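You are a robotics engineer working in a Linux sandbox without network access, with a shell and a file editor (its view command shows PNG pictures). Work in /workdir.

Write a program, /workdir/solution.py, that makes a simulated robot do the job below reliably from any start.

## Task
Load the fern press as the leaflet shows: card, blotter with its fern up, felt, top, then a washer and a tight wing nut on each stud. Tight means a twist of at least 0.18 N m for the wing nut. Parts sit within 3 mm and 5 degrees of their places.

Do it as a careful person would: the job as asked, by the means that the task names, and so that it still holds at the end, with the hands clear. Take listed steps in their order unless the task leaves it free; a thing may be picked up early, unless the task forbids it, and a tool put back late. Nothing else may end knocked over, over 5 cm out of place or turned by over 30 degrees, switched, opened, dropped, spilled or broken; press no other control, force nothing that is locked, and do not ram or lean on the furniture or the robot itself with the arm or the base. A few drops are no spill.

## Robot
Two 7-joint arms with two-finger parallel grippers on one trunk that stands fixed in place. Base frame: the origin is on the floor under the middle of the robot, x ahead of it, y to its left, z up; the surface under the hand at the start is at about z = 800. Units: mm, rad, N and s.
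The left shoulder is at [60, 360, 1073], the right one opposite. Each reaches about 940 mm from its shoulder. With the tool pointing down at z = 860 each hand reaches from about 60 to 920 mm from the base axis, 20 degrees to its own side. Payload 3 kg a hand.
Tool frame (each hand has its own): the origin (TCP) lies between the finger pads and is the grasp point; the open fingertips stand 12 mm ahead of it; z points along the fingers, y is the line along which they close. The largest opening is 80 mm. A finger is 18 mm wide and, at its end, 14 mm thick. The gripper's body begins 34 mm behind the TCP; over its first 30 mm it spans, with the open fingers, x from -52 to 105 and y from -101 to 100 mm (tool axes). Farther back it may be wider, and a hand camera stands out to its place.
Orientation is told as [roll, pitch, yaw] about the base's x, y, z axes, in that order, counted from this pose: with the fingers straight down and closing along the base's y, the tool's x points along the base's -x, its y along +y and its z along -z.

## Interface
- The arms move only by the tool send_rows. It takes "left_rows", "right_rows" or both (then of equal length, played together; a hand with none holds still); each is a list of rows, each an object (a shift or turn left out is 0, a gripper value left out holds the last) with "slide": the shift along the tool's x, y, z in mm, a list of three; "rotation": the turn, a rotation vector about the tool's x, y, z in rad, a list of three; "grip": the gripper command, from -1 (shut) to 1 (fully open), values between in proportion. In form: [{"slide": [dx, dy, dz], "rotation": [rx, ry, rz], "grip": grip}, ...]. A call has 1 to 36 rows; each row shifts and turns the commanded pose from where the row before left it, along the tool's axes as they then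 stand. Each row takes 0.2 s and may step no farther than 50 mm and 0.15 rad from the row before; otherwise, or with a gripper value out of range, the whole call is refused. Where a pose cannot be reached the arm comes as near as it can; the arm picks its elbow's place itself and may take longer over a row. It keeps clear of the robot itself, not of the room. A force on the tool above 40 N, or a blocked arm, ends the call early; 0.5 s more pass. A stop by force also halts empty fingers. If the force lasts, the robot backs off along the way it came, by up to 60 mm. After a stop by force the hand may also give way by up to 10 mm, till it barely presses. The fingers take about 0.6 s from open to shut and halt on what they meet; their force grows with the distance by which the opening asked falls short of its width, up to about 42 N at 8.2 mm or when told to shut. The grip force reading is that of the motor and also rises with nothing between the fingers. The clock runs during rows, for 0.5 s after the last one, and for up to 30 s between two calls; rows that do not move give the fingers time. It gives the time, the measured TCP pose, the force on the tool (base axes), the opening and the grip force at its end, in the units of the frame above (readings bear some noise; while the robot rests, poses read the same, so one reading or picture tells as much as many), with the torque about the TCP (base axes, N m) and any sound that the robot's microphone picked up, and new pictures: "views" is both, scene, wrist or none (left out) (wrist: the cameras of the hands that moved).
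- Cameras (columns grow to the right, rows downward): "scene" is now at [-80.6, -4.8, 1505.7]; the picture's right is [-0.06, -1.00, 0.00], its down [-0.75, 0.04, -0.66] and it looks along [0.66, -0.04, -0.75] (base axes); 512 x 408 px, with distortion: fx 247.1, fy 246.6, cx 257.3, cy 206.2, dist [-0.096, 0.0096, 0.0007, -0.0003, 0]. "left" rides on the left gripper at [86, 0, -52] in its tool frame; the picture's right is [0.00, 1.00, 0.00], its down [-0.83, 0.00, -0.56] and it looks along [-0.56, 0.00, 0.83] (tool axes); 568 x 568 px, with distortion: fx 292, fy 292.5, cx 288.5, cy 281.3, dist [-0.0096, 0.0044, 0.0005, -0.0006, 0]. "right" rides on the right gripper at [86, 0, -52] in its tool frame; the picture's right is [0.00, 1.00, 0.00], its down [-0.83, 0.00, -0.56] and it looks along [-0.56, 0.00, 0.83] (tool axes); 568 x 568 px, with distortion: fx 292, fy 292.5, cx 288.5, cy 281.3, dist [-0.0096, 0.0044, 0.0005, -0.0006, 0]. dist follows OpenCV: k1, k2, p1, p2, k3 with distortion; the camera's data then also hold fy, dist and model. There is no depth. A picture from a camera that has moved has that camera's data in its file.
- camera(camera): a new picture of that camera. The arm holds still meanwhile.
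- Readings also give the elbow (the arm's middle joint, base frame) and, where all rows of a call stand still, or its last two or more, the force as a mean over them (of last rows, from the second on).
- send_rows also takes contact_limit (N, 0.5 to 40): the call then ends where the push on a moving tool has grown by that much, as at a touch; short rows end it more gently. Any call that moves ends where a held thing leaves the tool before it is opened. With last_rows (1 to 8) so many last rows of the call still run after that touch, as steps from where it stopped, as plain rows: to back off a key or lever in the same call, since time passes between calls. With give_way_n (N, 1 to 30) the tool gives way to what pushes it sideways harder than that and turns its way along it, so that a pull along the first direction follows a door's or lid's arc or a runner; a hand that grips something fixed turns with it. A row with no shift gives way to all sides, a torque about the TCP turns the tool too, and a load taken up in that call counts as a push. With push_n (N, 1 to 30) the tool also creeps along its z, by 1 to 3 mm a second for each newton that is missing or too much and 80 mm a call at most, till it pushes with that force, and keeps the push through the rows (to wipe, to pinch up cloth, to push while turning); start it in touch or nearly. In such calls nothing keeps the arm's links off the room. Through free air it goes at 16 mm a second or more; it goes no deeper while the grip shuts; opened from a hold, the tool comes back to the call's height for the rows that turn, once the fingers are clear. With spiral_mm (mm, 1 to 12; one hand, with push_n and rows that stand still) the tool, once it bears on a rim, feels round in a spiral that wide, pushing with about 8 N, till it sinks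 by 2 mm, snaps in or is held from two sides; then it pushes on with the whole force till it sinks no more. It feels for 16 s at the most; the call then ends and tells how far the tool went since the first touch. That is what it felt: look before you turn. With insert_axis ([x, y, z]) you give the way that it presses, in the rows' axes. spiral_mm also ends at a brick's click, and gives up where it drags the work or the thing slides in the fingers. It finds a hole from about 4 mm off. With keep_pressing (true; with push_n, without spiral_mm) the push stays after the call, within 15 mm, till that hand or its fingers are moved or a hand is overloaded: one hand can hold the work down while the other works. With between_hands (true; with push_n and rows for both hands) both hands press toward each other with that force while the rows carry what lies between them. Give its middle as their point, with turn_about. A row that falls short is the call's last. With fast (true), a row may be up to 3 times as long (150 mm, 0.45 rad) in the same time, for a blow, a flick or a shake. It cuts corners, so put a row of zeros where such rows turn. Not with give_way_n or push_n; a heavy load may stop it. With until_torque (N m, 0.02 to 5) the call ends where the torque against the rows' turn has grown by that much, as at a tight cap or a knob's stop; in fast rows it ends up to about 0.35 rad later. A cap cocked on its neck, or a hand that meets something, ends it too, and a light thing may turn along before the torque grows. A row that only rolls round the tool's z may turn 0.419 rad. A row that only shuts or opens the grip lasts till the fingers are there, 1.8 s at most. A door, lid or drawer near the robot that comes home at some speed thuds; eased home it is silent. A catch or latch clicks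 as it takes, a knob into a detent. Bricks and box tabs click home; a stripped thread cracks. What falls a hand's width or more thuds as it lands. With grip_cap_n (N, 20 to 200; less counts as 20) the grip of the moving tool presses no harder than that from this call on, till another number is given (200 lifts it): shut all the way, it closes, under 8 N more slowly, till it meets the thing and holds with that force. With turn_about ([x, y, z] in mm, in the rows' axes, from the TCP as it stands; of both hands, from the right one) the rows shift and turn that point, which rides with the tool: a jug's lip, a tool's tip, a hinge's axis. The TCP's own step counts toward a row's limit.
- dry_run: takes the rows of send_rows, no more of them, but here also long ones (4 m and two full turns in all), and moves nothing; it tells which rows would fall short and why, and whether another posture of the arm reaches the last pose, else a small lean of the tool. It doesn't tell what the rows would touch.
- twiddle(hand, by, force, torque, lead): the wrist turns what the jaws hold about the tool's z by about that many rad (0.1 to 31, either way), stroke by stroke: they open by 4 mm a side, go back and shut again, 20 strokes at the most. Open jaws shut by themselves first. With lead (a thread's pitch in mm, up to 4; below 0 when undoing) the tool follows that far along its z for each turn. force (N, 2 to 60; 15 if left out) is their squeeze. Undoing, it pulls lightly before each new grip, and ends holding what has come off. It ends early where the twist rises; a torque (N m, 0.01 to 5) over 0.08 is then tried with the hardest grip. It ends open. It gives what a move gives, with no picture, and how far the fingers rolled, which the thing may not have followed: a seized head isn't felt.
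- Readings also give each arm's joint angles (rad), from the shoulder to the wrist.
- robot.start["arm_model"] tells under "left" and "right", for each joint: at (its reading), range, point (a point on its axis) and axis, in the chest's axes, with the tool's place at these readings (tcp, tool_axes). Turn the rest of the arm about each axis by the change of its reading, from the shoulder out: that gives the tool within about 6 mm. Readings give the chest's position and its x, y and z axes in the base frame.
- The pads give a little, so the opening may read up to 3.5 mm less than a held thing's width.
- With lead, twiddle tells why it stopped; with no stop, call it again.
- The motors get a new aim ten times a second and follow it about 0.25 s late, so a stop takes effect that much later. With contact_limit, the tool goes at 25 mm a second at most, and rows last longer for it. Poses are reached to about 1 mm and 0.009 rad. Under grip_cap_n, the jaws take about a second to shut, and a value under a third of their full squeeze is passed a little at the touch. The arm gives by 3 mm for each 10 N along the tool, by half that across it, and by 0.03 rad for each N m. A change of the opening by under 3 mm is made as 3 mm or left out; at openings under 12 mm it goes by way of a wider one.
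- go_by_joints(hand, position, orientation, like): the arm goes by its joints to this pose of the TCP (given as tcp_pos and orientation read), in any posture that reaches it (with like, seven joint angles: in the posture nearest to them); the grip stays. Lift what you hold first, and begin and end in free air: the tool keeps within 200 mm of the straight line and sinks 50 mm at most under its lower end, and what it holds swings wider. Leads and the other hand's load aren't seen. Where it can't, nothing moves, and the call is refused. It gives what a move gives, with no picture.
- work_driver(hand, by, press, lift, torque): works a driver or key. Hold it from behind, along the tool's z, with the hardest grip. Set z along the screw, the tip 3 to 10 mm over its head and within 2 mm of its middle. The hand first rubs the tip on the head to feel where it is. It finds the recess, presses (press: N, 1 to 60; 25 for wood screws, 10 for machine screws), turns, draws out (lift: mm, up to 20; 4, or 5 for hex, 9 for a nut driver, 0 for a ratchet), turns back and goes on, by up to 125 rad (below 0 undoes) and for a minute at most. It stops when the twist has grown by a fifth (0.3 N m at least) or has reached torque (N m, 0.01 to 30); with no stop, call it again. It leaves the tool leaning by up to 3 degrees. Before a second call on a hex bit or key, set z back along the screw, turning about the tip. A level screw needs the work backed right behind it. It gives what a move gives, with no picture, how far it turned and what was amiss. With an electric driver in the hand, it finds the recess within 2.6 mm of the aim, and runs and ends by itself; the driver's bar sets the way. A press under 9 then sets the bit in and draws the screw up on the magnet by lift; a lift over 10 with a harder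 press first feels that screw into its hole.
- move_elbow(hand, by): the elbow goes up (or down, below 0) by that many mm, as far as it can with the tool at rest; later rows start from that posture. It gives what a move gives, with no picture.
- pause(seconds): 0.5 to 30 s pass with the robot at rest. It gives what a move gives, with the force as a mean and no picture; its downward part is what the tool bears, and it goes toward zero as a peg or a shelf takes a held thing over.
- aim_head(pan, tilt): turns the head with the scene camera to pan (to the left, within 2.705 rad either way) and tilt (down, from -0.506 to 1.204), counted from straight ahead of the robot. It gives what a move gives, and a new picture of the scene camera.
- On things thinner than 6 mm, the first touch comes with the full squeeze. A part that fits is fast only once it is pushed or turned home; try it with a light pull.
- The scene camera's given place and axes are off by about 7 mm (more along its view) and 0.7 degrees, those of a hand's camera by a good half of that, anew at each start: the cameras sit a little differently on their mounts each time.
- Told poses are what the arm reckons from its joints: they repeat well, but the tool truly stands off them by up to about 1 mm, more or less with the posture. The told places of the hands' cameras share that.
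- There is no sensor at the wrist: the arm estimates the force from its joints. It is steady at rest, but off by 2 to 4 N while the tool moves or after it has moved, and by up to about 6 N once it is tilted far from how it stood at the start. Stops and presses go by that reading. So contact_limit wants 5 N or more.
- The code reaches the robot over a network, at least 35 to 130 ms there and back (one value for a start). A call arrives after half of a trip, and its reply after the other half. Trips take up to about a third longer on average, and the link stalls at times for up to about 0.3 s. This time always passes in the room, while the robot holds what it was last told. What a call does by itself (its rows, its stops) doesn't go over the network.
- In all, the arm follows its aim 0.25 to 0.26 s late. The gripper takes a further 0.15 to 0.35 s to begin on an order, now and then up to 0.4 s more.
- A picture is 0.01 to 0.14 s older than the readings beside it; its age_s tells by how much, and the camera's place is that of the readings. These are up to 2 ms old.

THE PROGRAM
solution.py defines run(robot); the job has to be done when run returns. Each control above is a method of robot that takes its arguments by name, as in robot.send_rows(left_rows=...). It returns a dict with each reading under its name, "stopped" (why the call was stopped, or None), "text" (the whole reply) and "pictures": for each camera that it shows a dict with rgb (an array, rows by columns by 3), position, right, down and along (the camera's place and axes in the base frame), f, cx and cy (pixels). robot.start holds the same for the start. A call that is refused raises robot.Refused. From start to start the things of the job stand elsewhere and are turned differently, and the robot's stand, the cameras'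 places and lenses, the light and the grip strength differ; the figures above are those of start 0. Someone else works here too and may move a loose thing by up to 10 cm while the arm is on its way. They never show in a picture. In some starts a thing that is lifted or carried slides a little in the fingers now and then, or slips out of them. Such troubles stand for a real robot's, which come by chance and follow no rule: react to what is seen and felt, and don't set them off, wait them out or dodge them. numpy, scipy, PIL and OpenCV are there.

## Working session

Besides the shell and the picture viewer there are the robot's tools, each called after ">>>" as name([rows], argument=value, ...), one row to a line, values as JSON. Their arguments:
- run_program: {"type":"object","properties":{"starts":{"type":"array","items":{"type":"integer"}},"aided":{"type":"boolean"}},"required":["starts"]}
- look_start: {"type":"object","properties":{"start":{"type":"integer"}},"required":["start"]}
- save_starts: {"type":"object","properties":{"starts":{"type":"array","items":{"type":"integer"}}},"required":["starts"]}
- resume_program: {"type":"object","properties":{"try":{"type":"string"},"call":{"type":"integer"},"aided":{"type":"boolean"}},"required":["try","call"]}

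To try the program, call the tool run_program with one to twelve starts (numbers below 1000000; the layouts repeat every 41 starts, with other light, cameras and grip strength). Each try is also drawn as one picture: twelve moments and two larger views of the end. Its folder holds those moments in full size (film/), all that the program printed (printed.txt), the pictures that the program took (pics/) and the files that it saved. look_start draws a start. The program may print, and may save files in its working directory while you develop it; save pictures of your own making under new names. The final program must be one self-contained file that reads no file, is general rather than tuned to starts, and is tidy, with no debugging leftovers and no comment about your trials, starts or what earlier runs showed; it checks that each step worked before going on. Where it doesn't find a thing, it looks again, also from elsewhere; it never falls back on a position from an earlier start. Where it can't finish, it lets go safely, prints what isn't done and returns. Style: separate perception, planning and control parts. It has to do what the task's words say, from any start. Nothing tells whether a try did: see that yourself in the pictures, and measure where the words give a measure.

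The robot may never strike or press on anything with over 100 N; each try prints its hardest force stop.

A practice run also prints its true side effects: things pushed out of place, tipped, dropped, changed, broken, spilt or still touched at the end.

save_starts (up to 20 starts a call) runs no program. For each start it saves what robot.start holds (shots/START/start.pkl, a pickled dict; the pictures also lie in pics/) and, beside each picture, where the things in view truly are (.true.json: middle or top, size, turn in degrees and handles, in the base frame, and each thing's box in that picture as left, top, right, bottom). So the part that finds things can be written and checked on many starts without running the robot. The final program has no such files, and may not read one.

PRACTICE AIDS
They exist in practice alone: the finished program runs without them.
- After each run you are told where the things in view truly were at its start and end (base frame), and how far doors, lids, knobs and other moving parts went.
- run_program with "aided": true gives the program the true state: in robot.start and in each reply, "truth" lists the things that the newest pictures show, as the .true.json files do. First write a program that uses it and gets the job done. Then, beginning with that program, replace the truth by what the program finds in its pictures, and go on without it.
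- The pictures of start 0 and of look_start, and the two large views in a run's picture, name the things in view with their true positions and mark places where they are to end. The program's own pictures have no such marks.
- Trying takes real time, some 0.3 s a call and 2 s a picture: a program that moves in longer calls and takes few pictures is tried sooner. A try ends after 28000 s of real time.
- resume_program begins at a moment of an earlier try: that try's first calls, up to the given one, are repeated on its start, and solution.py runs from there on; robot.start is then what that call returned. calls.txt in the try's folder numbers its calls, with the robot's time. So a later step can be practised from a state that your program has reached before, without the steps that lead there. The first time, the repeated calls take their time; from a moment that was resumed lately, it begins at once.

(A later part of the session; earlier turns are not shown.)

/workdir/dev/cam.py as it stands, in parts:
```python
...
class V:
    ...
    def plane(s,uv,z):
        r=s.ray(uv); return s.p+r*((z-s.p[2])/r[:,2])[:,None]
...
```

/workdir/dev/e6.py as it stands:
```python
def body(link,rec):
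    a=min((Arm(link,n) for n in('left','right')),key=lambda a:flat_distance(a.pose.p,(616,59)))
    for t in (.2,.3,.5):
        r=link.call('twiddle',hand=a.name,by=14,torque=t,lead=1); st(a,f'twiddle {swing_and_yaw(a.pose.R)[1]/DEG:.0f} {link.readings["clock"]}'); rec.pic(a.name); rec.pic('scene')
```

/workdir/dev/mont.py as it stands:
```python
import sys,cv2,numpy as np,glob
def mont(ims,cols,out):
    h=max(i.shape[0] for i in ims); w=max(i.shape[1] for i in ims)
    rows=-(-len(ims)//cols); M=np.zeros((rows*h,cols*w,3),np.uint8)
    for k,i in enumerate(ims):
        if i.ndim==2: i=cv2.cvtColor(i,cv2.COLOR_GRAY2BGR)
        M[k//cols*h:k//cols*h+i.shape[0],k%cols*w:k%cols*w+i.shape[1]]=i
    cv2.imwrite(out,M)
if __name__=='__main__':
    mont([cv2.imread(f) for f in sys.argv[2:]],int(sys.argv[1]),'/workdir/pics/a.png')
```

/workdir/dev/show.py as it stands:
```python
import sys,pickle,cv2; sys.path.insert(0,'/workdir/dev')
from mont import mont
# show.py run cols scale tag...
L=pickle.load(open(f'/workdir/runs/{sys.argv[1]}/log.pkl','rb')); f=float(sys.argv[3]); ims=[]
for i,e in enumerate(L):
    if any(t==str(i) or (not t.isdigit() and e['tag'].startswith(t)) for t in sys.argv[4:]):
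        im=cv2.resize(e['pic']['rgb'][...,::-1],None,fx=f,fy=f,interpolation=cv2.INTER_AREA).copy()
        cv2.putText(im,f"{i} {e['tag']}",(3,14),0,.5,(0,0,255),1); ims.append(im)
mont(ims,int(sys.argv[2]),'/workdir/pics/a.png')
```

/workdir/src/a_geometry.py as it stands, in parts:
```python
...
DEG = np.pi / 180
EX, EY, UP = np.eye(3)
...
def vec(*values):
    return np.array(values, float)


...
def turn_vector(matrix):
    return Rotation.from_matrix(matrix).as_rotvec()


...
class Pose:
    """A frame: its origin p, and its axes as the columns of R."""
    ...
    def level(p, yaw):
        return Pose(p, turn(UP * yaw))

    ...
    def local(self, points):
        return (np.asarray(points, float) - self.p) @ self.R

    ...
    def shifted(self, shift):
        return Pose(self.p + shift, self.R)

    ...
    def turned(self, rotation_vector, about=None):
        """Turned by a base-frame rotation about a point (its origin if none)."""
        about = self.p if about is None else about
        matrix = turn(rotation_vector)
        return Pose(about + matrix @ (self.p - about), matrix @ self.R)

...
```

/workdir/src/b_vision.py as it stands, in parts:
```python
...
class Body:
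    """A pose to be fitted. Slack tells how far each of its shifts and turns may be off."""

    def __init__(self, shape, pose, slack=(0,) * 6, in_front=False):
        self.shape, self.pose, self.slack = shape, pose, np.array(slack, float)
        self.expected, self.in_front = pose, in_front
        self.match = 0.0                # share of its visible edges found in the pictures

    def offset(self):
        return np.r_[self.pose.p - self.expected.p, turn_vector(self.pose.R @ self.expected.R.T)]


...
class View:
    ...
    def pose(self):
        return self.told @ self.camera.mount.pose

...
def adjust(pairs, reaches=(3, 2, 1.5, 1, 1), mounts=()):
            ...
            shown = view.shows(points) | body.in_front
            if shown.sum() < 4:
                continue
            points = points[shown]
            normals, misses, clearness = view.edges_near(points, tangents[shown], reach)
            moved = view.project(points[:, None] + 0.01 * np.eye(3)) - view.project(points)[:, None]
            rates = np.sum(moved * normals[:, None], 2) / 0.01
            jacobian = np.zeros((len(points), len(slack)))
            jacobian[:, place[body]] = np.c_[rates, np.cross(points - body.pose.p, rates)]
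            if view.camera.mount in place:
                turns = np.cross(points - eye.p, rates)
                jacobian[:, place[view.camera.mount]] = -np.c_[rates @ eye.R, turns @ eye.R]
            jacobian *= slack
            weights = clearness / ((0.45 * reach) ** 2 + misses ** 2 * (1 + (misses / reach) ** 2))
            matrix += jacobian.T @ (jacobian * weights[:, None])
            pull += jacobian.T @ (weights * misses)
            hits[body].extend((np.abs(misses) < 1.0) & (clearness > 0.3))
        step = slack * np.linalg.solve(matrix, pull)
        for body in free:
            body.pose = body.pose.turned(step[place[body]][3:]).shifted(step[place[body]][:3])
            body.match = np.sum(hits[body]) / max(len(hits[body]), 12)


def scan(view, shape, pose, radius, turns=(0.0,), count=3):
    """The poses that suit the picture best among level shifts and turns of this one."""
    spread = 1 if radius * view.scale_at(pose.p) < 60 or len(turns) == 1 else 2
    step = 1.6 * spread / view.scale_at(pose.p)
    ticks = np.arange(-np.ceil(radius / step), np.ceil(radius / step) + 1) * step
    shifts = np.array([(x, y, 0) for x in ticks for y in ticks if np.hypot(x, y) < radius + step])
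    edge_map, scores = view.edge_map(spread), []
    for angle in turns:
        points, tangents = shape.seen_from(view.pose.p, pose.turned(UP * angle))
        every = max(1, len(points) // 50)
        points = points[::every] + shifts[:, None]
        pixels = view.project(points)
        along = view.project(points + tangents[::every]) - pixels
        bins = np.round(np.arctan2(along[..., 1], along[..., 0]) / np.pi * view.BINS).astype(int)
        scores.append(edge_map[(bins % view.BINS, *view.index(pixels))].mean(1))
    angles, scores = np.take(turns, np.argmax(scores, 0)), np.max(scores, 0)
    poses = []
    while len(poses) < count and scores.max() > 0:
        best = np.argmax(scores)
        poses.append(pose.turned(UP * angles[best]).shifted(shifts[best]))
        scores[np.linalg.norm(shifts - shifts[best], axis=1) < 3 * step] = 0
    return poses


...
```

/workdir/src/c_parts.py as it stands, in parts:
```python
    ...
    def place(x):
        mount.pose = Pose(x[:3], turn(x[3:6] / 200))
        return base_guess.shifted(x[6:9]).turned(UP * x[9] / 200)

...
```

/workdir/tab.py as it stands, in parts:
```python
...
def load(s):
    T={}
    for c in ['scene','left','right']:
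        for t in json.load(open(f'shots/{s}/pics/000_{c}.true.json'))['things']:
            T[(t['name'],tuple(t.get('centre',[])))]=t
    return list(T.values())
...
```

```bash
cd /workdir; cat dev/t2.py dev/e4.py dev/e6.py; cat solution.py | tail -60; cat shots/4/pics/*scene*.true.json | python3 -c "
import json,sys
d=json.load(sys.stdin)
for t in (d if isinstance(d,list) else d['things']): print(t)
"
```

```text
from off import *
import tab
for s in (19,25,32,37,39):
    L=loadlog(f'009_start{s}'); cams={h:Camera() for h in('left','right','scene')}; t0=time.time()
    vs=[mkview(e,cams) for e in L if e['tag']=='cal']
    c=[t for t in tab.load(s) if t['name']=='fern blotter'][0]['centre']; B=Pose((c[0]-5,c[1]+215,809.3))
    G=find_board(mkview(L[0],cams)); print(B.local(G.p),end=' ')
    base=calibrate(vs[:4],G.at(45,0,0)); b2=calibrate(vs[4:],base.pose); M=[cams[h].mount for h in('left','right')]; m0=[np.r_[m.offset()[:3],m.offset()[3:]/DEG].round(1) for m in M]
    print(B.local(base.pose.p),B.local(b2.pose.p))
    G=base.pose.at(-45,0,0)
    top=locate(vs,TOP,G.at(50,215,14),15,2*DEG,LOOSE_SLACK)
    ws=[locate([vs[3]]+vs,WASHER,G.at(-100,y,8),8,0,(6,6,4,0,0,0)) for y in(-75,-25,25,75)]
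    mat=Body(MAT,G,LOOSE_SLACK); bs=[mat,base,top]+ws
    refine_calibration(vs,bs)
    print(s,B.local(mat.pose.p),B.local(base.pose.p)-(45,0,0),B.local(top.pose.p)-(50,215,14),B.local(np.mean([w.pose.p for w in ws],0))-(-100,0,8),np.array([b.match for b in bs[:4]]),round(time.time()-t0,1))
    print('    ',[np.r_[m.offset()[:3],m.offset()[3:]/DEG].round(1) for m in M])
    pickle.dump(({h:cams[h].mount.pose.__dict__ for h in cams},mat.pose.__dict__,base.pose.__dict__),open(f'runs/009_start{s}/cal.pkl','wb'))
def body(link,rec):
    L=Arm(link,'left'); a=L
    B=Pose.level((630,0,809),0)
    def basepose(z): rec.pic('scene'); return rec.pose('press base',z)
    for dx,dy,dyaw in((1.5,0,0),(0,2.5,0),(0,0,1.2),(0,0,0),(0,1,0)):
        base=basepose(839)
        e=Pose(base((dx,dy,12+TIP+4)),tool_axes(base.yaw+dyaw*DEG))
        L.move(e.shifted(UP*32),rest=1); rec.pic('left','held top'); rec.say(f'over {dx,dy,dyaw}','press top','press base')
        L.probe(e.shifted(-UP*3),step=1.5,limit=6); st(L,'top down'); rec.pic('left','down top'); rec.say('down','press top','press base')
        if (dx,dy)!=(0,1): L.move(L.aim.at_height(900),step=8)
    L.grip(45); L.move(L.aim.shifted(UP*70)); rec.pic('left','on top'); rec.say('top laid','press top','press base')
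    for wy,sx,sy,off in((75,-60,60,0),(25,-60,-60,1.5),(-25,60,60,2.5),(-75,-100,0,0)):
        w=B((-100,wy,8)); g=Pose(w+UP*(TIP-5),tool_axes(-90*DEG))
        a.move(g.at_height(930),g.shifted(UP*35),opening=36,rest=1); rec.pic(a.name,'pre washer'); rec.say('pre','washer',near=w)
        a.move(g,step=10); a.grip(0); st(a,'washer')
        base=basepose(867)
        e=Pose(base((sx+off,sy,TIP-5)),g.R)
        a.move(g.at_height(900),e.at_height(900),e.shifted(UP*8),step=25,rest=1); rec.pic(a.name,'held washer'); rec.say('over','washer','press base',near=e.p)
        if sy==0:
            a.grip(34); a.move(a.aim.at_height(860)); rec.pic(a.name,'dropped washer'); rec.say('dropped','washer',near=e.p)
            w=rec.pose('washer',809,e.p).p
            a.move(Pose(w+UP*16,g.R)); a.probe(Pose(w+UP*8,g.R)); st(a,'touch'); a.move(a.pose.shifted(UP*.3)); st(a); a.grip(0); st(a,'flat washer')
            e=Pose(base((60,-60,TIP)),g.R)
            a.move(a.aim.at_height(900),e.at_height(900),e.shifted(UP*5),step=25,rest=1); rec.pic(a.name,'held washer'); rec.say('over','washer','press base',near=e.p)
        a.probe(e.shifted(-UP*8),step=1); st(a,'washer down')
        a.grip(30); a.move(a.aim.at_height(910)); rec.pic(a.name,'on washer'); rec.say('done','washer','press base',near=e.p)
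    # stand a nut up
    a.move(Pose((543,116,900),tool_axes(0)),opening=50); rec.pic('left','nut'); rec.say('nut','nut',near=(543,116))
    for yaw in (-11,):
        ax=tool_axes(yaw*DEG); axis=heading((-101-90)*DEG)
        g=Pose(vec(543,116,809+TIP+1.5)+axis*3.5,ax)
        a.move(g.shifted(UP*30)); rec.pic('left','pre nut'); a.move(g,step=10); a.grip(0); st(a,'nut'); a.move(g.shifted(UP*20),step=10); rec.pic('left','held nut'); rec.say('held','nut',near=g.p)
        s=Pose(B((-110,220,TIP+2)),tool_axes(-90*DEG))
        a.move(s.shifted(UP*20),s,step=20); a.grip(50); rec.pic('left','put nut'); rec.say('put','nut',near=s.p)
        c=s.p+UP*(7-TIP-2)
        ax=tool_axes(-90*DEG,24*DEG,90*DEG); g=Pose(c-ax[:,2]*(TIP-3)+UP*.5,ax)
        a.move(g.shifted(UP*10)); a.probe(g,step=2); a.grip(0); st(a,'tilted'); a.move(g.shifted(UP*25),step=10); rec.pic('left','held nut'); rec.say('held','nut',near=g.p)
        f=g.turned(EX*72*DEG,c).shifted(UP*(13*.95+7*.31-7+1))
        a.move(f.shifted(UP*15)); a.probe(f,step=2); st(a,'stand'); rec.pic('left','stand nut'); rec.say('held','nut',near=g.p)
        a.grip(50); a.move(f.shifted(UP*30)); rec.pic('left','stood nut'); rec.say('stood','nut',near=g.p)
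        n=rec.pose('nut',809,g.p)
        g=Pose(n.p+UP*(TIP+1.5),tool_axes(0)); a.move(g.shifted(UP*40),opening=30); rec.pic('left','pre up nut'); a.move(g,step=10); a.grip(0); st(a,'boss')
        base=basepose(867); e=Pose(base((-60,60,TIP+1.5)),tool_axes(45*DEG))
        a.move(g.at_height(900),e.at_height(900),e.shifted(UP*5),step=25,rest=1); rec.pic(a.name,'held up nut'); rec.say('over','nut','press base',near=e.p)
        a.probe(e.shifted(-UP*12),step=1); st(a,'nut down')
        for k in range(17):
            p=a.aim.p.copy()
            r=a.play([Pose(p-UP*.5*i/8,tool_axes(45*DEG-np.pi*i/8)) for i in range(1,9)],until_torque=.25); st(a,f'stroke {k} {a.pose.yaw/DEG:.0f}')
            if k%4==0 or r: rec.pic('scene'); rec.pic('left','screw'); rec.say('screw','nut','press base','press top',near=e.p)
            if r: return
            a.grip(46); a.play([Pose(p-UP*.5,tool_axes(45*DEG-np.pi*i/8)) for i in range(7,-1,-1)]); a.grip(0)
def body(link,rec):
    a=min((Arm(link,n) for n in('left','right')),key=lambda a:flat_distance(a.pose.p,(616,59)))
    for t in (.2,.3,.5):
        r=link.call('twiddle',hand=a.name,by=14,torque=t,lead=1); st(a,f'twiddle {swing_and_yaw(a.pose.R)[1]/DEG:.0f} {link.readings["clock"]}'); rec.pic(a.name); rec.pic('scene')
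        miss = self.pose.p - self.aim.p
        twisted = turn_vector(self.pose.R @ self.aim.R.T)
        share = 1.0 if np.linalg.norm(miss) > 3.5 or np.linalg.norm(twisted) > 0.025 else 0.2
        self.aim = self.aim.turned(share * twisted).shifted(share * miss)

    def probe(self, goal, step=1.0, limit=8.0):
        """Creeps toward the goal; tells whether it touched something on the way."""
        return bool(self.play(self.route([goal], step, 0.1), contact_limit=limit))

    def grip(self, opening, force=None):
        """Sets the opening and waits for the fingers; returns the opening reached."""
        options = {} if force is None else {"grip_cap_n": force}
        self.play([self.aim], opening, **options)
        return self.opening

    def wait(self, rows=1):
        self.play([self.aim] * rows)


import pickle, time
class Rec:
    def __init__(s,link): s.link=link; s.log=[]; s.T=[]; s.merge(link.readings.get('truth') or []); s.t0=time.time()
    def pic(s,c,tag=''):
        r=s.link.call('camera',camera=c); s.merge(r.get('truth') or [])
        s.log.append(dict(tag=tag,cam=c,pic=r['pictures'][c],read={k:v for k,v in s.link.readings.items() if k not in('pictures','arm_model','truth')},truth=r.get('truth')))
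        return r
    def merge(s,new):
        names={t['name'] for t in new}
        s.T=list(new)+[dict(t,old=1) for t in s.T if t['name'] not in names and t['name'] not in('washer','wing nut')]
    def get(s,name,near=None):
        o=[t for t in s.T if name in t['name'] and 'size' in t]
        if near is not None: o=sorted(o,key=lambda t:flat_distance(t['centre'],near))
        return o
    def say(s,tag,*names,near=None):
        print(f"{s.link.readings['clock']:.0f}s/{time.time()-s.t0:.0f}",tag,*[(t['name'][-8:],[int(x) for x in t['centre']],int(t['yaw']),t['tilt'],*(['OLD'] if 'old' in t else [])) for n in names for t in s.get(n,near)[:1]])
    def pose(s,name,z,near=None):
        t=s.get(name,near)[0]; return Pose.level(vec(*t['centre'][:2],z),(t['yaw']+90)*DEG)
    def save(s): pickle.dump(s.log,open('log.pkl','wb'))
def look_pose(target,dist,R):
    return Pose(np.asarray(target,float)-R@vec(-.561,0,.828)*dist-R@vec(86,0,-52),R)
def st(a,tag=''): print('  ',tag,a.name,a.pose.p,'miss',np.round(a.pose.p-a.aim.p,1),'F',a.force,'T',a.reading('torque'),'op',a.opening,'q',np.round(a.reading('joint angles'),2))

def run(robot):
    import sys,traceback
    np.set_printoptions(suppress=True,linewidth=200)
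    sys.stdout=open('out.txt','w',buffering=1)
    link=Link(robot); rec=Rec(link); print(list(robot.start))
    call=link.call
    def logged(c,**k):
        r=call(c,**k); x=[l for l in r['text'].split('\n') if not l.startswith(('left_','right_','clock','chest','head','taken','left joints','right joints'))]
        if x: print('   !!',c,x)
        return r
    link.call=logged
    try: body(link,rec)
    except Exception: traceback.print_exc(limit=-2,file=sys.stdout)
    finally: rec.save()
def body(link,rec):
    a=min((Arm(link,n) for n in('left','right')),key=lambda a:flat_distance(a.pose.p,(616,59)))
    for t in (.2,.3,.5):
        r=link.call('twiddle',hand=a.name,by=14,torque=t,lead=1); st(a,f'twiddle {swing_and_yaw(a.pose.R)[1]/DEG:.0f} {link.readings["clock"]}'); rec.pic(a.name); rec.pic('scene')
{'name': 'brown backing card', 'centre': [745.0, -215.0, 879.0], 'size': [140.0, 140.0, 4.0], 'yaw': -90.0, 'tilt': 90, 'foot_top_z': [809.0, 949.0], 'box': [296, 166, 326, 192]}
{'name': 'fern blotter', 'centre': [635.0, -215.0, 879.0], 'size': [140.0, 140.0, 4.0], 'yaw': -90.0, 'tilt': 90, 'foot_top_z': [809.0, 949.0], 'box': [300, 184, 341, 213]}
{'name': 'blue felt pad', 'centre': [690.0, -215.0, 879.0], 'size': [140.0, 140.0, 6.0], 'yaw': -90.0, 'tilt': 90, 'foot_top_z': [809.0, 949.0], 'box': [298, 174, 337, 200]}
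{'name': 'press top', 'centre': [680.0, 215.0, 839.0], 'size': [150.0, 150.0, 32.0], 'yaw': -90.0, 'tilt': 0, 'foot_top_z': [823.0, 855.0], 'box': [183, 188, 227, 217]}
{'name': 'washer', 'centre': [530.0, 75.0, 818.0], 'size': [20.0, 20.0, 2.0], 'yaw': -90.0, 'tilt': 0, 'foot_top_z': [817.0, 819.0]}
{'name': 'washer', 'centre': [530.0, 25.0, 818.0], 'size': [20.0, 20.0, 2.0], 'yaw': -90.0, 'tilt': 0, 'foot_top_z': [817.0, 819.0]}
{'name': 'washer', 'centre': [530.0, -25.0, 818.0], 'size': [20.0, 20.0, 2.0], 'yaw': -90.0, 'tilt': 0, 'foot_top_z': [817.0, 819.0]}
{'name': 'washer', 'centre': [530.0, -75.0, 818.0], 'size': [20.0, 20.0, 2.0], 'yaw': -90.0, 'tilt': 0, 'foot_top_z': [817.0, 819.0]}
{'name': 'wing nut', 'centre': [543.0, 116.0, 816.0], 'size': [34.0, 14.0, 19.0], 'yaw': -101.0, 'tilt': 90, 'foot_top_z': [809.0, 823.0], 'box': [224, 227, 234, 233]}
{'name': 'wing nut', 'centre': [486.0, -89.0, 816.0], 'size': [34.0, 14.0, 19.0], 'yaw': 22.0, 'tilt': 90, 'foot_top_z': [809.0, 823.0], 'box': [284, 239, 292, 246]}
{'name': 'wing nut', 'centre': [507.0, -137.0, 816.0], 'size': [34.0, 14.0, 19.0], 'yaw': 57.0, 'tilt': 90, 'foot_top_z': [809.0, 823.0], 'box': [297, 234, 305, 241]}
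{'name': 'wing nut', 'centre': [564.0, -224.0, 816.0], 'size': [34.0, 14.0, 19.0], 'yaw': 106.0, 'tilt': 90, 'foot_top_z': [809.0, 823.0], 'box': [318, 222, 327, 229]}
{'name': 'fern press board', 'centre': [630.0, 0.0, 814.0], 'size': [620.0, 300.0, 29.0], 'yaw': -90.0, 'tilt': 0, 'foot_top_z': [800.0, 829.0], 'box': [171, 189, 351, 247]}
{'name': 'press base', 'centre': [675.0, 0.0, 838.0], 'size': [150.0, 150.0, 58.0], 'yaw': -90.0, 'tilt': 0, 'foot_top_z': [809.0, 867.0], 'box': [241, 185, 281, 219]}
{'name': 'fern press leaflet', 'centre': [925.0, 201.0, 933.0], 'size': [420.0, 193.0, 265.0], 'yaw': -90.0, 'tilt': 0, 'foot_top_z': [800.0, 1065.0], 'box': [164, 112, 262, 184]}
```

```bash
cd /workdir; python3 dev/show.py 009_start4 5 0.6 cal pre held obs laid; python3 -c "
import cv2; print(cv2.imread('pics/a.png').shape)"
```

```text
(1705, 1705, 3)
```

View /workdir/pics/a.png

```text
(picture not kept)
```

```bash
cd /workdir; grep -H "left the tool\|thud" runs/*/out.txt | cut -c1-260; echo; for s in 3 9; do echo == $s; grep -v "^   \(gripped\|above\|down\|low\)\|^\[" runs/009_start$s/out.txt | cut -c1-200 | head -24; done
```

```text
runs/009_start0/out.txt:   !! send_rows ['stopped in row 4 (right hand): the held thing left the tool; the commanded pose is now the measured one']
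runs/009_start0/out.txt:<run_path>.Setback: stopped in row 4 (right hand): the held thing left the tool; the commanded pose is now the measured one
runs/011_start4/out.txt:   !! send_rows ['stopped in row 2 (left hand): the held thing left the tool; the commanded pose is now the measured one']
runs/011_start4/out.txt:<run_path>.Setback: stopped in row 2 (left hand): the held thing left the tool; the commanded pose is now the measured one
runs/012_start4/out.txt:   !! send_rows ['stopped in row 2 (left hand): the held thing left the tool; the commanded pose is now the measured one']
runs/012_start4/out.txt:stopped in row 2 (left hand): the held thing left the tool; the commanded pose is now the measured one
runs/012_start4/out.txt:   !! send_rows ['stopped in row 2 (left hand): the held thing left the tool; the commanded pose is now the measured one']
runs/012_start4/out.txt:<run_path>.Setback: stopped in row 2 (left hand): the held thing left the tool; the commanded pose is now the measured one
runs/014_start4/out.txt:   !! send_rows ['stopped in row 6 (right hand): the held thing left the tool; the commanded pose is now the measured one']
runs/018_start4/out.txt:   !! send_rows ['stopped in row 1 (right hand): the held thing left the tool; the commanded pose is now the measured one']

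== 3
Traceback (most recent call last):
  File "solution.py", line 331, in body
    rec.pic('scene','scene'); B=rec.pose('press base',809).at(-45,0,0)
                                ~~~~~~~~^^^^^^^^^^^^^^^^^^
  File "solution.py", line 307, in pose
    t=s.get(name,near)[0]; return Pose.level(vec(*t['centre'][:2],z),(t['yaw']+90)*DEG)
      ~~~~~~~~~~~~~~~~^^^
IndexError: list index out of range
== 9
38s/33 before ('ing card', [695, -315, 879], -90, 90) ('ess base', [625, -100, 838], -90, 0)
46s/41 lifted ('ing card', [696, -315, 909], -90, 90)
54s/53 above ('ing card', [633, -100, 924], -90, 147) ('ess base', [625, -100, 838], -90, 0)
56s/57 down ('ing card', [633, -100, 866], -90, 147) ('ess base', [625, -100, 838], -90, 0)
60s/62 low ('ing card', [628, -100, 836], -90, 174) ('ess base', [625, -100, 838], -90, 0)
69s/71 laid ('ing card', [627, -100, 828], -90, 180) ('ess base', [625, -100, 838], -90, 0)
70s/72 before (' blotter', [585, -315, 879], -90, 90) ('ess base', [625, -100, 838], -90, 0)
78s/80 lifted (' blotter', [585, -315, 909], -90, 90)
89s/97 above (' blotter', [633, -100, 929], 90, 33) ('ess base', [625, -100, 838], -90, 0)
91s/101 down (' blotter', [633, -100, 870], 90, 33) ('ess base', [625, -100, 838], -90, 0)
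94s/107 low (' blotter', [628, -100, 840], 90, 6) ('ess base', [625, -100, 838], -90, 0)
103s/115 laid (' blotter', [627, -100, 832], 90, 0) ('ess base', [625, -100, 838], -90, 0)
104s/116 before ('felt pad', [640, -315, 879], -90, 90) ('ess base', [625, -100, 838], -90, 0)
112s/124 lifted ('felt pad', [640, -315, 909], -90, 90)
120s/136 above ('felt pad', [633, -100, 933], -89, 147) ('ess base', [625, -100, 838], -90, 0)
122s/139 down ('felt pad', [633, -100, 874], -90, 147) ('ess base', [625, -100, 838], -90, 0)
126s/145 low ('felt pad', [627, -100, 846], -90, 173) ('ess base', [625, -100, 838], -90, 0)
135s/154 laid ('felt pad', [626, -100, 837], -90, 180) ('ess base', [625, -100, 838], -90, 0)
142s/160 pre ('ress top', [630, 115, 839], -90, 0)
   top left [629.  114.5 850.7] miss [-0.8 -0.4 -0.2] F [ 1.3  0.5 -1.7] T [-0.01  0.12  0.24] op 21.9 q [ 0.35  0.52  0.06  1.95 -0.05  0.67  0.44]
150s/169 over ('ress top', [626, -100, 891], -90, 0) ('ess base', [625, -100, 838], -90, 0)
   !! send_rows ["stopped in row 6 (left hand): the force on the tool changed by as much as was asked (hand on the other arm); the commanded pose now lies on the row's line, as far along as the tool g
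True
   top down left [629.4 -90.7 896.8] miss [0. 0. 0.] F [ 0.5  0.9 -3.7] T [ 0.05  0.16 -0.02] op 21.9 q [ 0.58  0.74  0.12  1.43 -0.07  0.97  0.74]
```

```bash
cd /workdir; for s in 0 4 7 14 16 19 25 32 37 39; do echo == $s; grep " above (\| laid (\| over (\|Setback" runs/009_start$s/out.txt | sed -e "s/[]['(),]//g" -e 's/ess base/B/' | awk '{$1="";printf "%s |",$0} END{print ""}' | cut -c1-520; done
```

```text
== 0
 above ing card 583 0 924 -90 147 B 575 0 838 -90 0 | laid ing card 577 0 828 -90 180 B 575 0 838 -90 0 | Setbackstopped | stopped in row 4 right hand: the held thing left the tool; the commanded pose is now the measured one |
== 4
 above ing card 682 1 925 -90 147 B 675 0 838 -90 0 | laid ing card 677 0 828 -90 180 B 675 0 838 -90 0 | above blotter 682 -1 928 90 33 B 675 0 838 -90 0 | laid blotter 677 0 832 90 0 B 675 0 838 -90 0 | above felt pad 683 0 932 -90 147 B 675 0 838 -90 0 | laid felt pad 676 0 837 -90 180 B 675 0 838 -90 0 | over ress top 675 -1 892 -90 0 B 675 0 838 -90 0 | Setbackstopped | the pose is out of reach |
== 7
 above ing card 584 -50 924 -90 147 B 575 -50 838 -90 0 | laid ing card 577 -50 828 -90 180 B 575 -50 838 -90 0 | above blotter 583 -50 928 90 33 B 575 -50 838 -90 0 | laid blotter 577 -50 832 90 0 B 575 -50 838 -90 0 | above felt pad 584 -50 933 -90 147 B 575 -50 838 -90 0 | laid felt pad 578 -51 837 -90 180 B 577 -51 838 -90 0 | over ress top 577 -51 891 -90 0 B 577 -51 838 -90 0 | Setbackstopped | stopped in row 2 right hand: the force on the tool passed its limit at 43 N the readings are from after the stop han
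== 14
 above ing card 586 50 922 -90 147 B 575 50 838 -90 0 | laid ing card 579 50 828 -90 180 B 577 50 838 -90 0 | above blotter 596 50 920 90 34 B 577 50 838 -90 0 | laid blotter 603 50 857 90 21 B 577 50 838 -90 0 | above felt pad 590 50 929 -90 147 B 577 50 838 -90 0 | laid felt pad 591 50 859 -90 158 B 577 50 838 -90 0 | over ress top 577 50 892 -90 1 B 577 50 838 -90 0 | Setbackstopped | the pose is out of reach |
== 16
 above ing card 584 50 924 -90 147 B 575 50 838 -90 0 | laid ing card 577 50 828 -90 180 B 575 50 838 -90 0 | above blotter 583 51 928 90 33 B 575 50 838 -90 0 | laid blotter 577 50 832 90 0 B 575 50 838 -90 0 | above felt pad 583 50 934 -90 147 B 575 50 838 -90 0 | laid felt pad 578 50 837 -90 180 B 576 50 838 -90 0 | over ress top 576 51 891 -90 0 B 576 50 838 -90 0 | Setbackstopped | the pose is out of reach |
== 19
 above ing card 633 -50 924 -90 147 B 625 -50 838 -90 0 | laid ing card 627 -50 828 -90 180 B 625 -50 838 -90 0 | above blotter 635 -50 928 90 33 B 625 -50 838 -90 0 | laid blotter 627 -50 832 90 0 B 625 -50 838 -90 0 | above felt pad 635 -50 934 -90 147 B 625 -50 838 -90 0 | laid felt pad 627 -50 837 -90 180 B 625 -50 838 -90 0 | over ress top 625 -49 891 -90 0 B 625 -50 838 -90 0 | Setbackstopped | the pose is out of reach |
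== 25
 above ing card 687 0 922 -90 147 B 675 0 838 -90 0 | laid ing card 680 1 828 -90 180 B 677 1 838 -90 0 | above blotter 685 2 929 90 33 B 677 1 838 -90 0 | laid blotter 680 1 832 90 0 B 677 1 838 -90 0 | above felt pad 685 1 932 -90 147 B 677 1 838 -90 0 | laid felt pad 678 0 837 -90 180 B 677 1 838 -90 0 | over ress top 677 0 891 -90 0 B 677 1 838 -90 0 | Setbackstopped | the pose is out of reach |
== 32
 above ing card 483 -50 925 -90 147 B 475 -50 838 -90 0 | laid ing card 477 -50 828 -90 180 B 475 -50 838 -90 0 | above blotter 486 -49 926 90 33 B 475 -50 838 -90 0 | laid blotter 494 -49 856 90 20 B 475 -50 838 -90 0 | above felt pad 483 -51 934 -90 147 B 475 -50 838 -90 0 | laid felt pad 484 -50 857 -90 160 B 475 -50 838 -90 0 | over ress top 474 -52 893 -90 1 B 475 -50 838 -90 0 | Setbackstopped | stopped in row 2 right hand: the force on the tool passed its limit at 52 N the readings are from after the stop ha
== 37
 above ing card 484 -149 925 -90 147 B 475 -150 838 -90 0 | laid ing card 477 -150 828 -90 180 B 475 -150 838 -90 0 | above blotter 491 -151 925 90 33 B 475 -150 838 -90 0 | laid blotter 498 -151 856 90 20 B 475 -150 838 -90 0 | above felt pad 484 -150 933 -90 147 B 475 -150 838 -90 0 | laid felt pad 483 -150 857 -90 160 B 475 -150 838 -90 0 | over ress top 475 -151 892 -90 1 B 475 -150 838 -90 0 | Setbackstopped | stopped in row 2 right hand: the force on the tool passed its limit at 40 N the readings are from aft
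== 39
 above ing card 683 -100 924 -90 147 B 675 -100 838 -90 0 | laid ing card 677 -100 828 -90 180 B 675 -100 838 -90 0 | above blotter 683 -101 928 90 33 B 675 -100 838 -90 0 | laid blotter 677 -100 832 90 0 B 675 -100 838 -90 0 | above felt pad 683 -100 933 -90 147 B 675 -100 838 -90 0 | laid felt pad 675 -100 837 -90 180 B 675 -100 838 -90 0 | over ress top 675 -101 892 -90 1 B 675 -100 838 -90 0 | Setbackstopped | stopped in row 11 right hand: the force on the tool passed its limit at 55 N the readings are from aft
```

```bash
cd /workdir; ls runs/009_start0 runs/009_start0/film; cut -c1-180 runs/009_start0/out.txt | head -20; tail -5 runs/009_start0/calls.txt | cut -c1-200; for r in 005 006 007 008; do echo $r; grep -h "blotter" runs/${r}_start0/out.txt runs/${r}_start0/printed.txt 2>/dev/null | cut -c1-140 | head -5; done
```

```text
runs/009_start0:
cal.pkl
calls.txt
film
film.png
log.pkl
out.txt
pics
printed.txt
solution.py

runs/009_start0/film:
00_0s.png
01_5s.png
02_10s.png
03_24s.png
04_32s.png
05_36s.png
06_41s.png
07_48s.png
08_53s.png
09_66s.png
10_71s.png
11_74s.png
36s/32 before ('ing card', [645, -215, 879], -90, 90) ('ess base', [575, 0, 838], -90, 0)
   gripped right [ 645.2 -214.7  945.4] miss [ 0.2  0.2 -0.5] F [0.2 0.9 1.1] T [-0.16 -0.02  0.16] op 3.3 q [ 0.07  0.31  0.18  2.   -0.08  0.84 -1.28]
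44s/41 lifted ('ing card', [645, -215, 909], -90, 90)
   above right [527.1   0.9 960.1] miss [-0.1  0.7 -1. ] F [-0.4  0.8  2.7] T [-0.07  0.26  0.  ] op 3.3 q [ 0.48  0.18  0.26  2.29 -1.83  0.65  0.74]
[ 0.73  0.17  0.01  2.29 -1.81  0.62  0.75]
52s/52 above ('ing card', [583, 0, 924], -90, 147) ('ess base', [575, 0, 838], -90, 0)
   down right [527.7   0.1 902.2] miss [ 0.4  0.1 -0.1] F [-0.2 -0.2  2.1] T [0.22 0.15 0.18] op 3.3 q [ 0.5   0.31  0.26  2.27 -1.96  0.72  0.89]
53s/55 down ('ing card', [584, 0, 866], -90, 147) ('ess base', [575, 0, 838], -90, 0)
   low right [518.8   0.2 852.5] miss [-0.1  0.2 -0.3] F [-0.6  0.6  2. ] T [-0.01  0.03 -0.02] op 30.1 q [ 0.39  0.41  0.26  2.2  -1.37  0.4   0.3 ]
57s/61 low ('ing card', [578, 0, 836], -90, 173) ('ess base', [575, 0, 838], -90, 0)
65s/68 laid ('ing card', [577, 0, 828], -90, 180) ('ess base', [575, 0, 838], -90, 0)
66s/70 before (' blotter', [535, -215, 879], -90, 90) ('ess base', [575, 0, 838], -90, 0)
   gripped right [ 535.2 -214.7  945.4] miss [ 0.2  0.2 -0.5] F [-0.7  1.   0.7] T [-0.09 -0.03 -0.03] op 3.3 q [ 0.09  0.04  0.21  2.38 -0.01  0.72  1.87]
   !! send_rows ['stopped in row 4 (right hand): the held thing left the tool; the commanded pose is now the measured one']
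Traceback (most recent call last):
  File "solution.py", line 346, in body
    R.move(g.shifted(UP*30),step=10); rec.pic('right','held '+name); rec.say('lifted',name)
    ~~~~~~^^^^^^^^^^^^^^^^^^^^^^^^^^
  File "solution.py", line 270, in move
    raise Setback(stopped)
46 69.9 s send_rows
47 70.0 s camera
48 71.3 s send_rows
49 72.5 s send_rows
50 74.1 s send_rows
005
[{'name': 'brown backing card', 'centre': [645.0, -215.0, 879.0], 'size': [140.0, 140.0, 4.0], 'yaw': -90.0, 'tilt': 90, 'foot_top_z': [809.
006
007
008
```

```bash
cd /workdir; cat > /tmp/l.py <<'E'
import sys; sys.path.insert(0,'/workdir/dev')
from off import *
import tab
rows=[]
for s in range(41):
    T=tab.load(s); c=[t for t in T if t['name']=='fern blotter'][0]['centre']; B=Pose((c[0]-5,c[1]+215,809.3))
    l=[t for t in T if 'leaflet' in t['name']]
    if not l: continue
    l=l[0]; F=Pose.level(vec(*l['centre'][:2],800),(l['yaw']+90)*DEG)
    q=F.local(B((105,60,0)))
    rows.append((round(-100.5+.578*100-q[0]),s,B.local(F.p)[:2].round().tolist(),l['yaw']+90))
print(sorted(rows)[:12])
N=[]
for s in range(41):
    T=tab.load(s); c=[t for t in T if t['name']=='fern blotter'][0]['centre']; B=Pose((c[0]-5,c[1]+215,809.3))
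    n=[t for t in T if t['name']=='wing nut']
    print(s,B.p[:2].astype(int),' '.join(f"({B.local(t['centre'])[0]:.0f},{B.local(t['centre'])[1]:.0f}{'' if t['tilt']==90 else ',t%d'%t['tilt']})" for t in n))
E
python3 /tmp/l.py
```

```text
[(113, 25, [261.0, 201.0], 0.0), (118, 26, [276.0, 200.0], -4.0), (119, 8, [274.0, 198.0], -3.0), (122, 12, [267.0, 203.0], 1.0), (128, 33, [289.0, 201.0], -5.0), (129, 29, [277.0, 202.0], 0.0), (131, 27, [286.0, 203.0], -3.0), (133, 15, [281.0, 199.0], 0.0), (134, 28, [279.0, 196.0], 1.0), (135, 23, [283.0, 205.0], 0.0), (136, 3, [281.0, 202.0], 1.0), (143, 32, [299.0, 204.0], -3.0)]
0 [530   0] (-159,114,t88) (-32,-213)
1 [580   0] (-100,260,t0) (-146,114) (-143,-159) (-41,-156)
2 [ 430 -100] (-100,260,t0) (-159,-5,t85) (-156,-146,t81) (-38,-187)
3 [430   0] (-100,260,t0) (-157,137,t104) (-136,-163) (-61,-216)
4 [630   0] (-87,116) (-144,-89) (-123,-137) (-66,-224)
5 [480   0] (-60,125) (-130,118) (-103,-142) (-40,-161)
6 [480   0] (-100,260,t0) (-52,119) (-33,-219) (-124,-218)
7 [530 -50] (-62,130) (-74,-138)
8 [430 -50] (-58,134) (-117,117) (-127,-142)
9 [ 580 -100] (-138,129) (-11,105) (-144,-222)
10 [ 580 -100] (-95,109) (-142,69) (-77,-219)
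11 [580 -50] (-46,107) (-143,43) (-137,-194) (-41,-251)
12 [580   0] (-145,95) (-158,30,t127) (-145,-237)
13 [580 -50] (-17,103) (-140,19) (-134,-252) (-51,-228)
14 [530  50] (-90,113) (-162,-74,t118) (-52,-168) (-149,-186)
15 [580   0] (-100,260,t0) (-138,-31)
16 [530  50] (-144,-9) (53,104) (-158,-322) (-38,-160)
17 [580  50] (-100,260,t0) (-119,132) (-69,-190) (-118,-203)
18 [ 480 -150] (-100,260,t0) (-103,121) (-54,-215) (-129,-205)
19 [580 -50] (-100,260,t0) (-100,170,t0) (83,-130) (-56,-198)
20 [530   0] (-100,260,t0) (-148,10) (-63,-146) (-154,-151,t74)
21 [580   0] (-100,260,t0) (-146,133) (-119,-229)
22 [480 -50] (-100,260,t0) (-100,170,t0) (-160,-133,t86)
23 [ 580 -100] (-100,260,t0) (-68,116) (-99,-210) (-156,-311,t83)
24 [580   0] (-113,122) (-60,79) (-147,-174) (-150,-254)
25 [630   0] (-52,121) (-157,1,t97) (-63,-146) (-131,-217)
26 [630   0] (-87,119) (-156,103,t81) (-132,-221) (-157,-174,t83)
27 [530 -50] (-74,106) (-100,170,t0) (-69,-153) (-32,-184)
28 [ 480 -100] (-126,142) (-137,102) (-139,-156) (-89,-184)
29 [580  50] (-113,111) (-100,170,t0) (-47,-248) (-88,-162)
30 [ 480 -100] (-100,260,t0) (-59,125) (-147,-181,t138) (-89,-229)
31 [ 530 -100] (-139,-60) (-163,34,t88) (-121,-224)
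32 [430 -50] (-100,260,t0) (-151,-2) (-126,-198) (-151,-328)
33 [480 -50] (-140,84) (-74,124) (-157,-198,t85)
34 [530  50] (-100,260,t0) (-156,110,t81) (-95,-215) (-58,-147)
35 [480 -50] (-100,260,t0) (-156,-39,t81) (-145,-259) (-66,-212)
36 [530  50] (-158,119,t91) (-100,170,t0) (-156,-137,t84) (-87,-176)
37 [ 430 -150] (-112,123) (-158,-52,t87) (-129,-148) (-30,-186)
38 [ 430 -100] (-100,260,t0) (-57,-120) (-126,-163)
39 [ 630 -100] (42,101) (-6,97) (-137,-165) (-58,-164)
40 [480   0] (-100,260,t0) (-134,-41) (-85,-177) (-55,-257)
```

```bash
cd /workdir; python3 - <<'E'
import re
p='src/b_vision.py'; s=open(p).read()
s=s.replace('''    """A pose to be fitted. Slack tells how far each of its shifts and turns may be off."""''','''    """A pose to be fitted. Slack tells how far it may be off along and about its own axes."""''')
s=s.replace('''        return np.r_[self.pose.p - self.expected.p, turn_vector(self.pose.R @ self.expected.R.T)]''','''        return np.r_[self.expected.local(self.pose.p), turn_vector(self.expected.R.T @ self.pose.R)]''')
s=s.replace('''            jacobian[:, place[body]] = np.c_[rates, np.cross(points - body.pose.p, rates)]
''','''            turns = np.cross(points - body.pose.p, rates)
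            jacobian[:, place[body]] = np.c_[rates @ body.expected.R, turns @ body.expected.R]
''')
s=s.replace('''            body.pose = body.pose.turned(step[place[body]][3:]).shifted(step[place[body]][:3])
''','''            shift, twist = step[place[body]].reshape(2, 3) @ body.expected.R.T
            body.pose = body.pose.turned(twist).shifted(shift)
''')
s=s.replace('''among level shifts and turns of this one."""''','''among shifts and turns of this one in its xy plane."""''')
s=s.replace('''if np.hypot(x, y) < radius + step])
''','''if np.hypot(x, y) < radius + step])
    shifts, axis = shifts @ pose.R.T, pose.R[:, 2]
''')
s=s.replace("pose.turned(UP * angle))","pose.turned(axis * angle))").replace("pose.turned(UP * angles[best])","pose.turned(axis * angles[best])")
open(p,'w').write(s)
E
ls runs/016_start4 runs/017_start4; grep -h "screw" runs/01[5-9]_start4/out.txt | tail -5 | cut -c1-200
```

```text
runs/016_start4:
calls.txt
film
film.png
log.pkl
out.txt
pics
printed.txt
solution.py

runs/017_start4:
calls.txt
film
film.png
log.pkl
out.txt
pics
printed.txt
solution.py
310s/102 screw ('wing nut', [617, 59, 868], 86, 0) ('ess base', [677, -1, 838], -90, 0) ('ress top', [677, -1, 856], -90, 0)
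373s/103 screw ('wing nut', [617, 59, 864], -45, 0) ('ess base', [677, -1, 838], -90, 0) ('ress top', [677, -1, 856], -90, 0)
380s/117 screw ('wing nut', [616, 59, 863], 135, 0) ('ess base', [677, -1, 838], -90, 0) ('ress top', [677, -1, 856], -90, 0)
388s/138 screw ('wing nut', [617, 59, 863], -19, 0) ('ess base', [637, -24, 838], -121, 0) ('ress top', [638, -24, 856], -121, 1)
396s/157 screw ('wing nut', [617, 58, 863], -100, 0) ('ess base', [638, -24, 838], -121, 0) ('ress top', [638, -24, 856], -121, 1)
```

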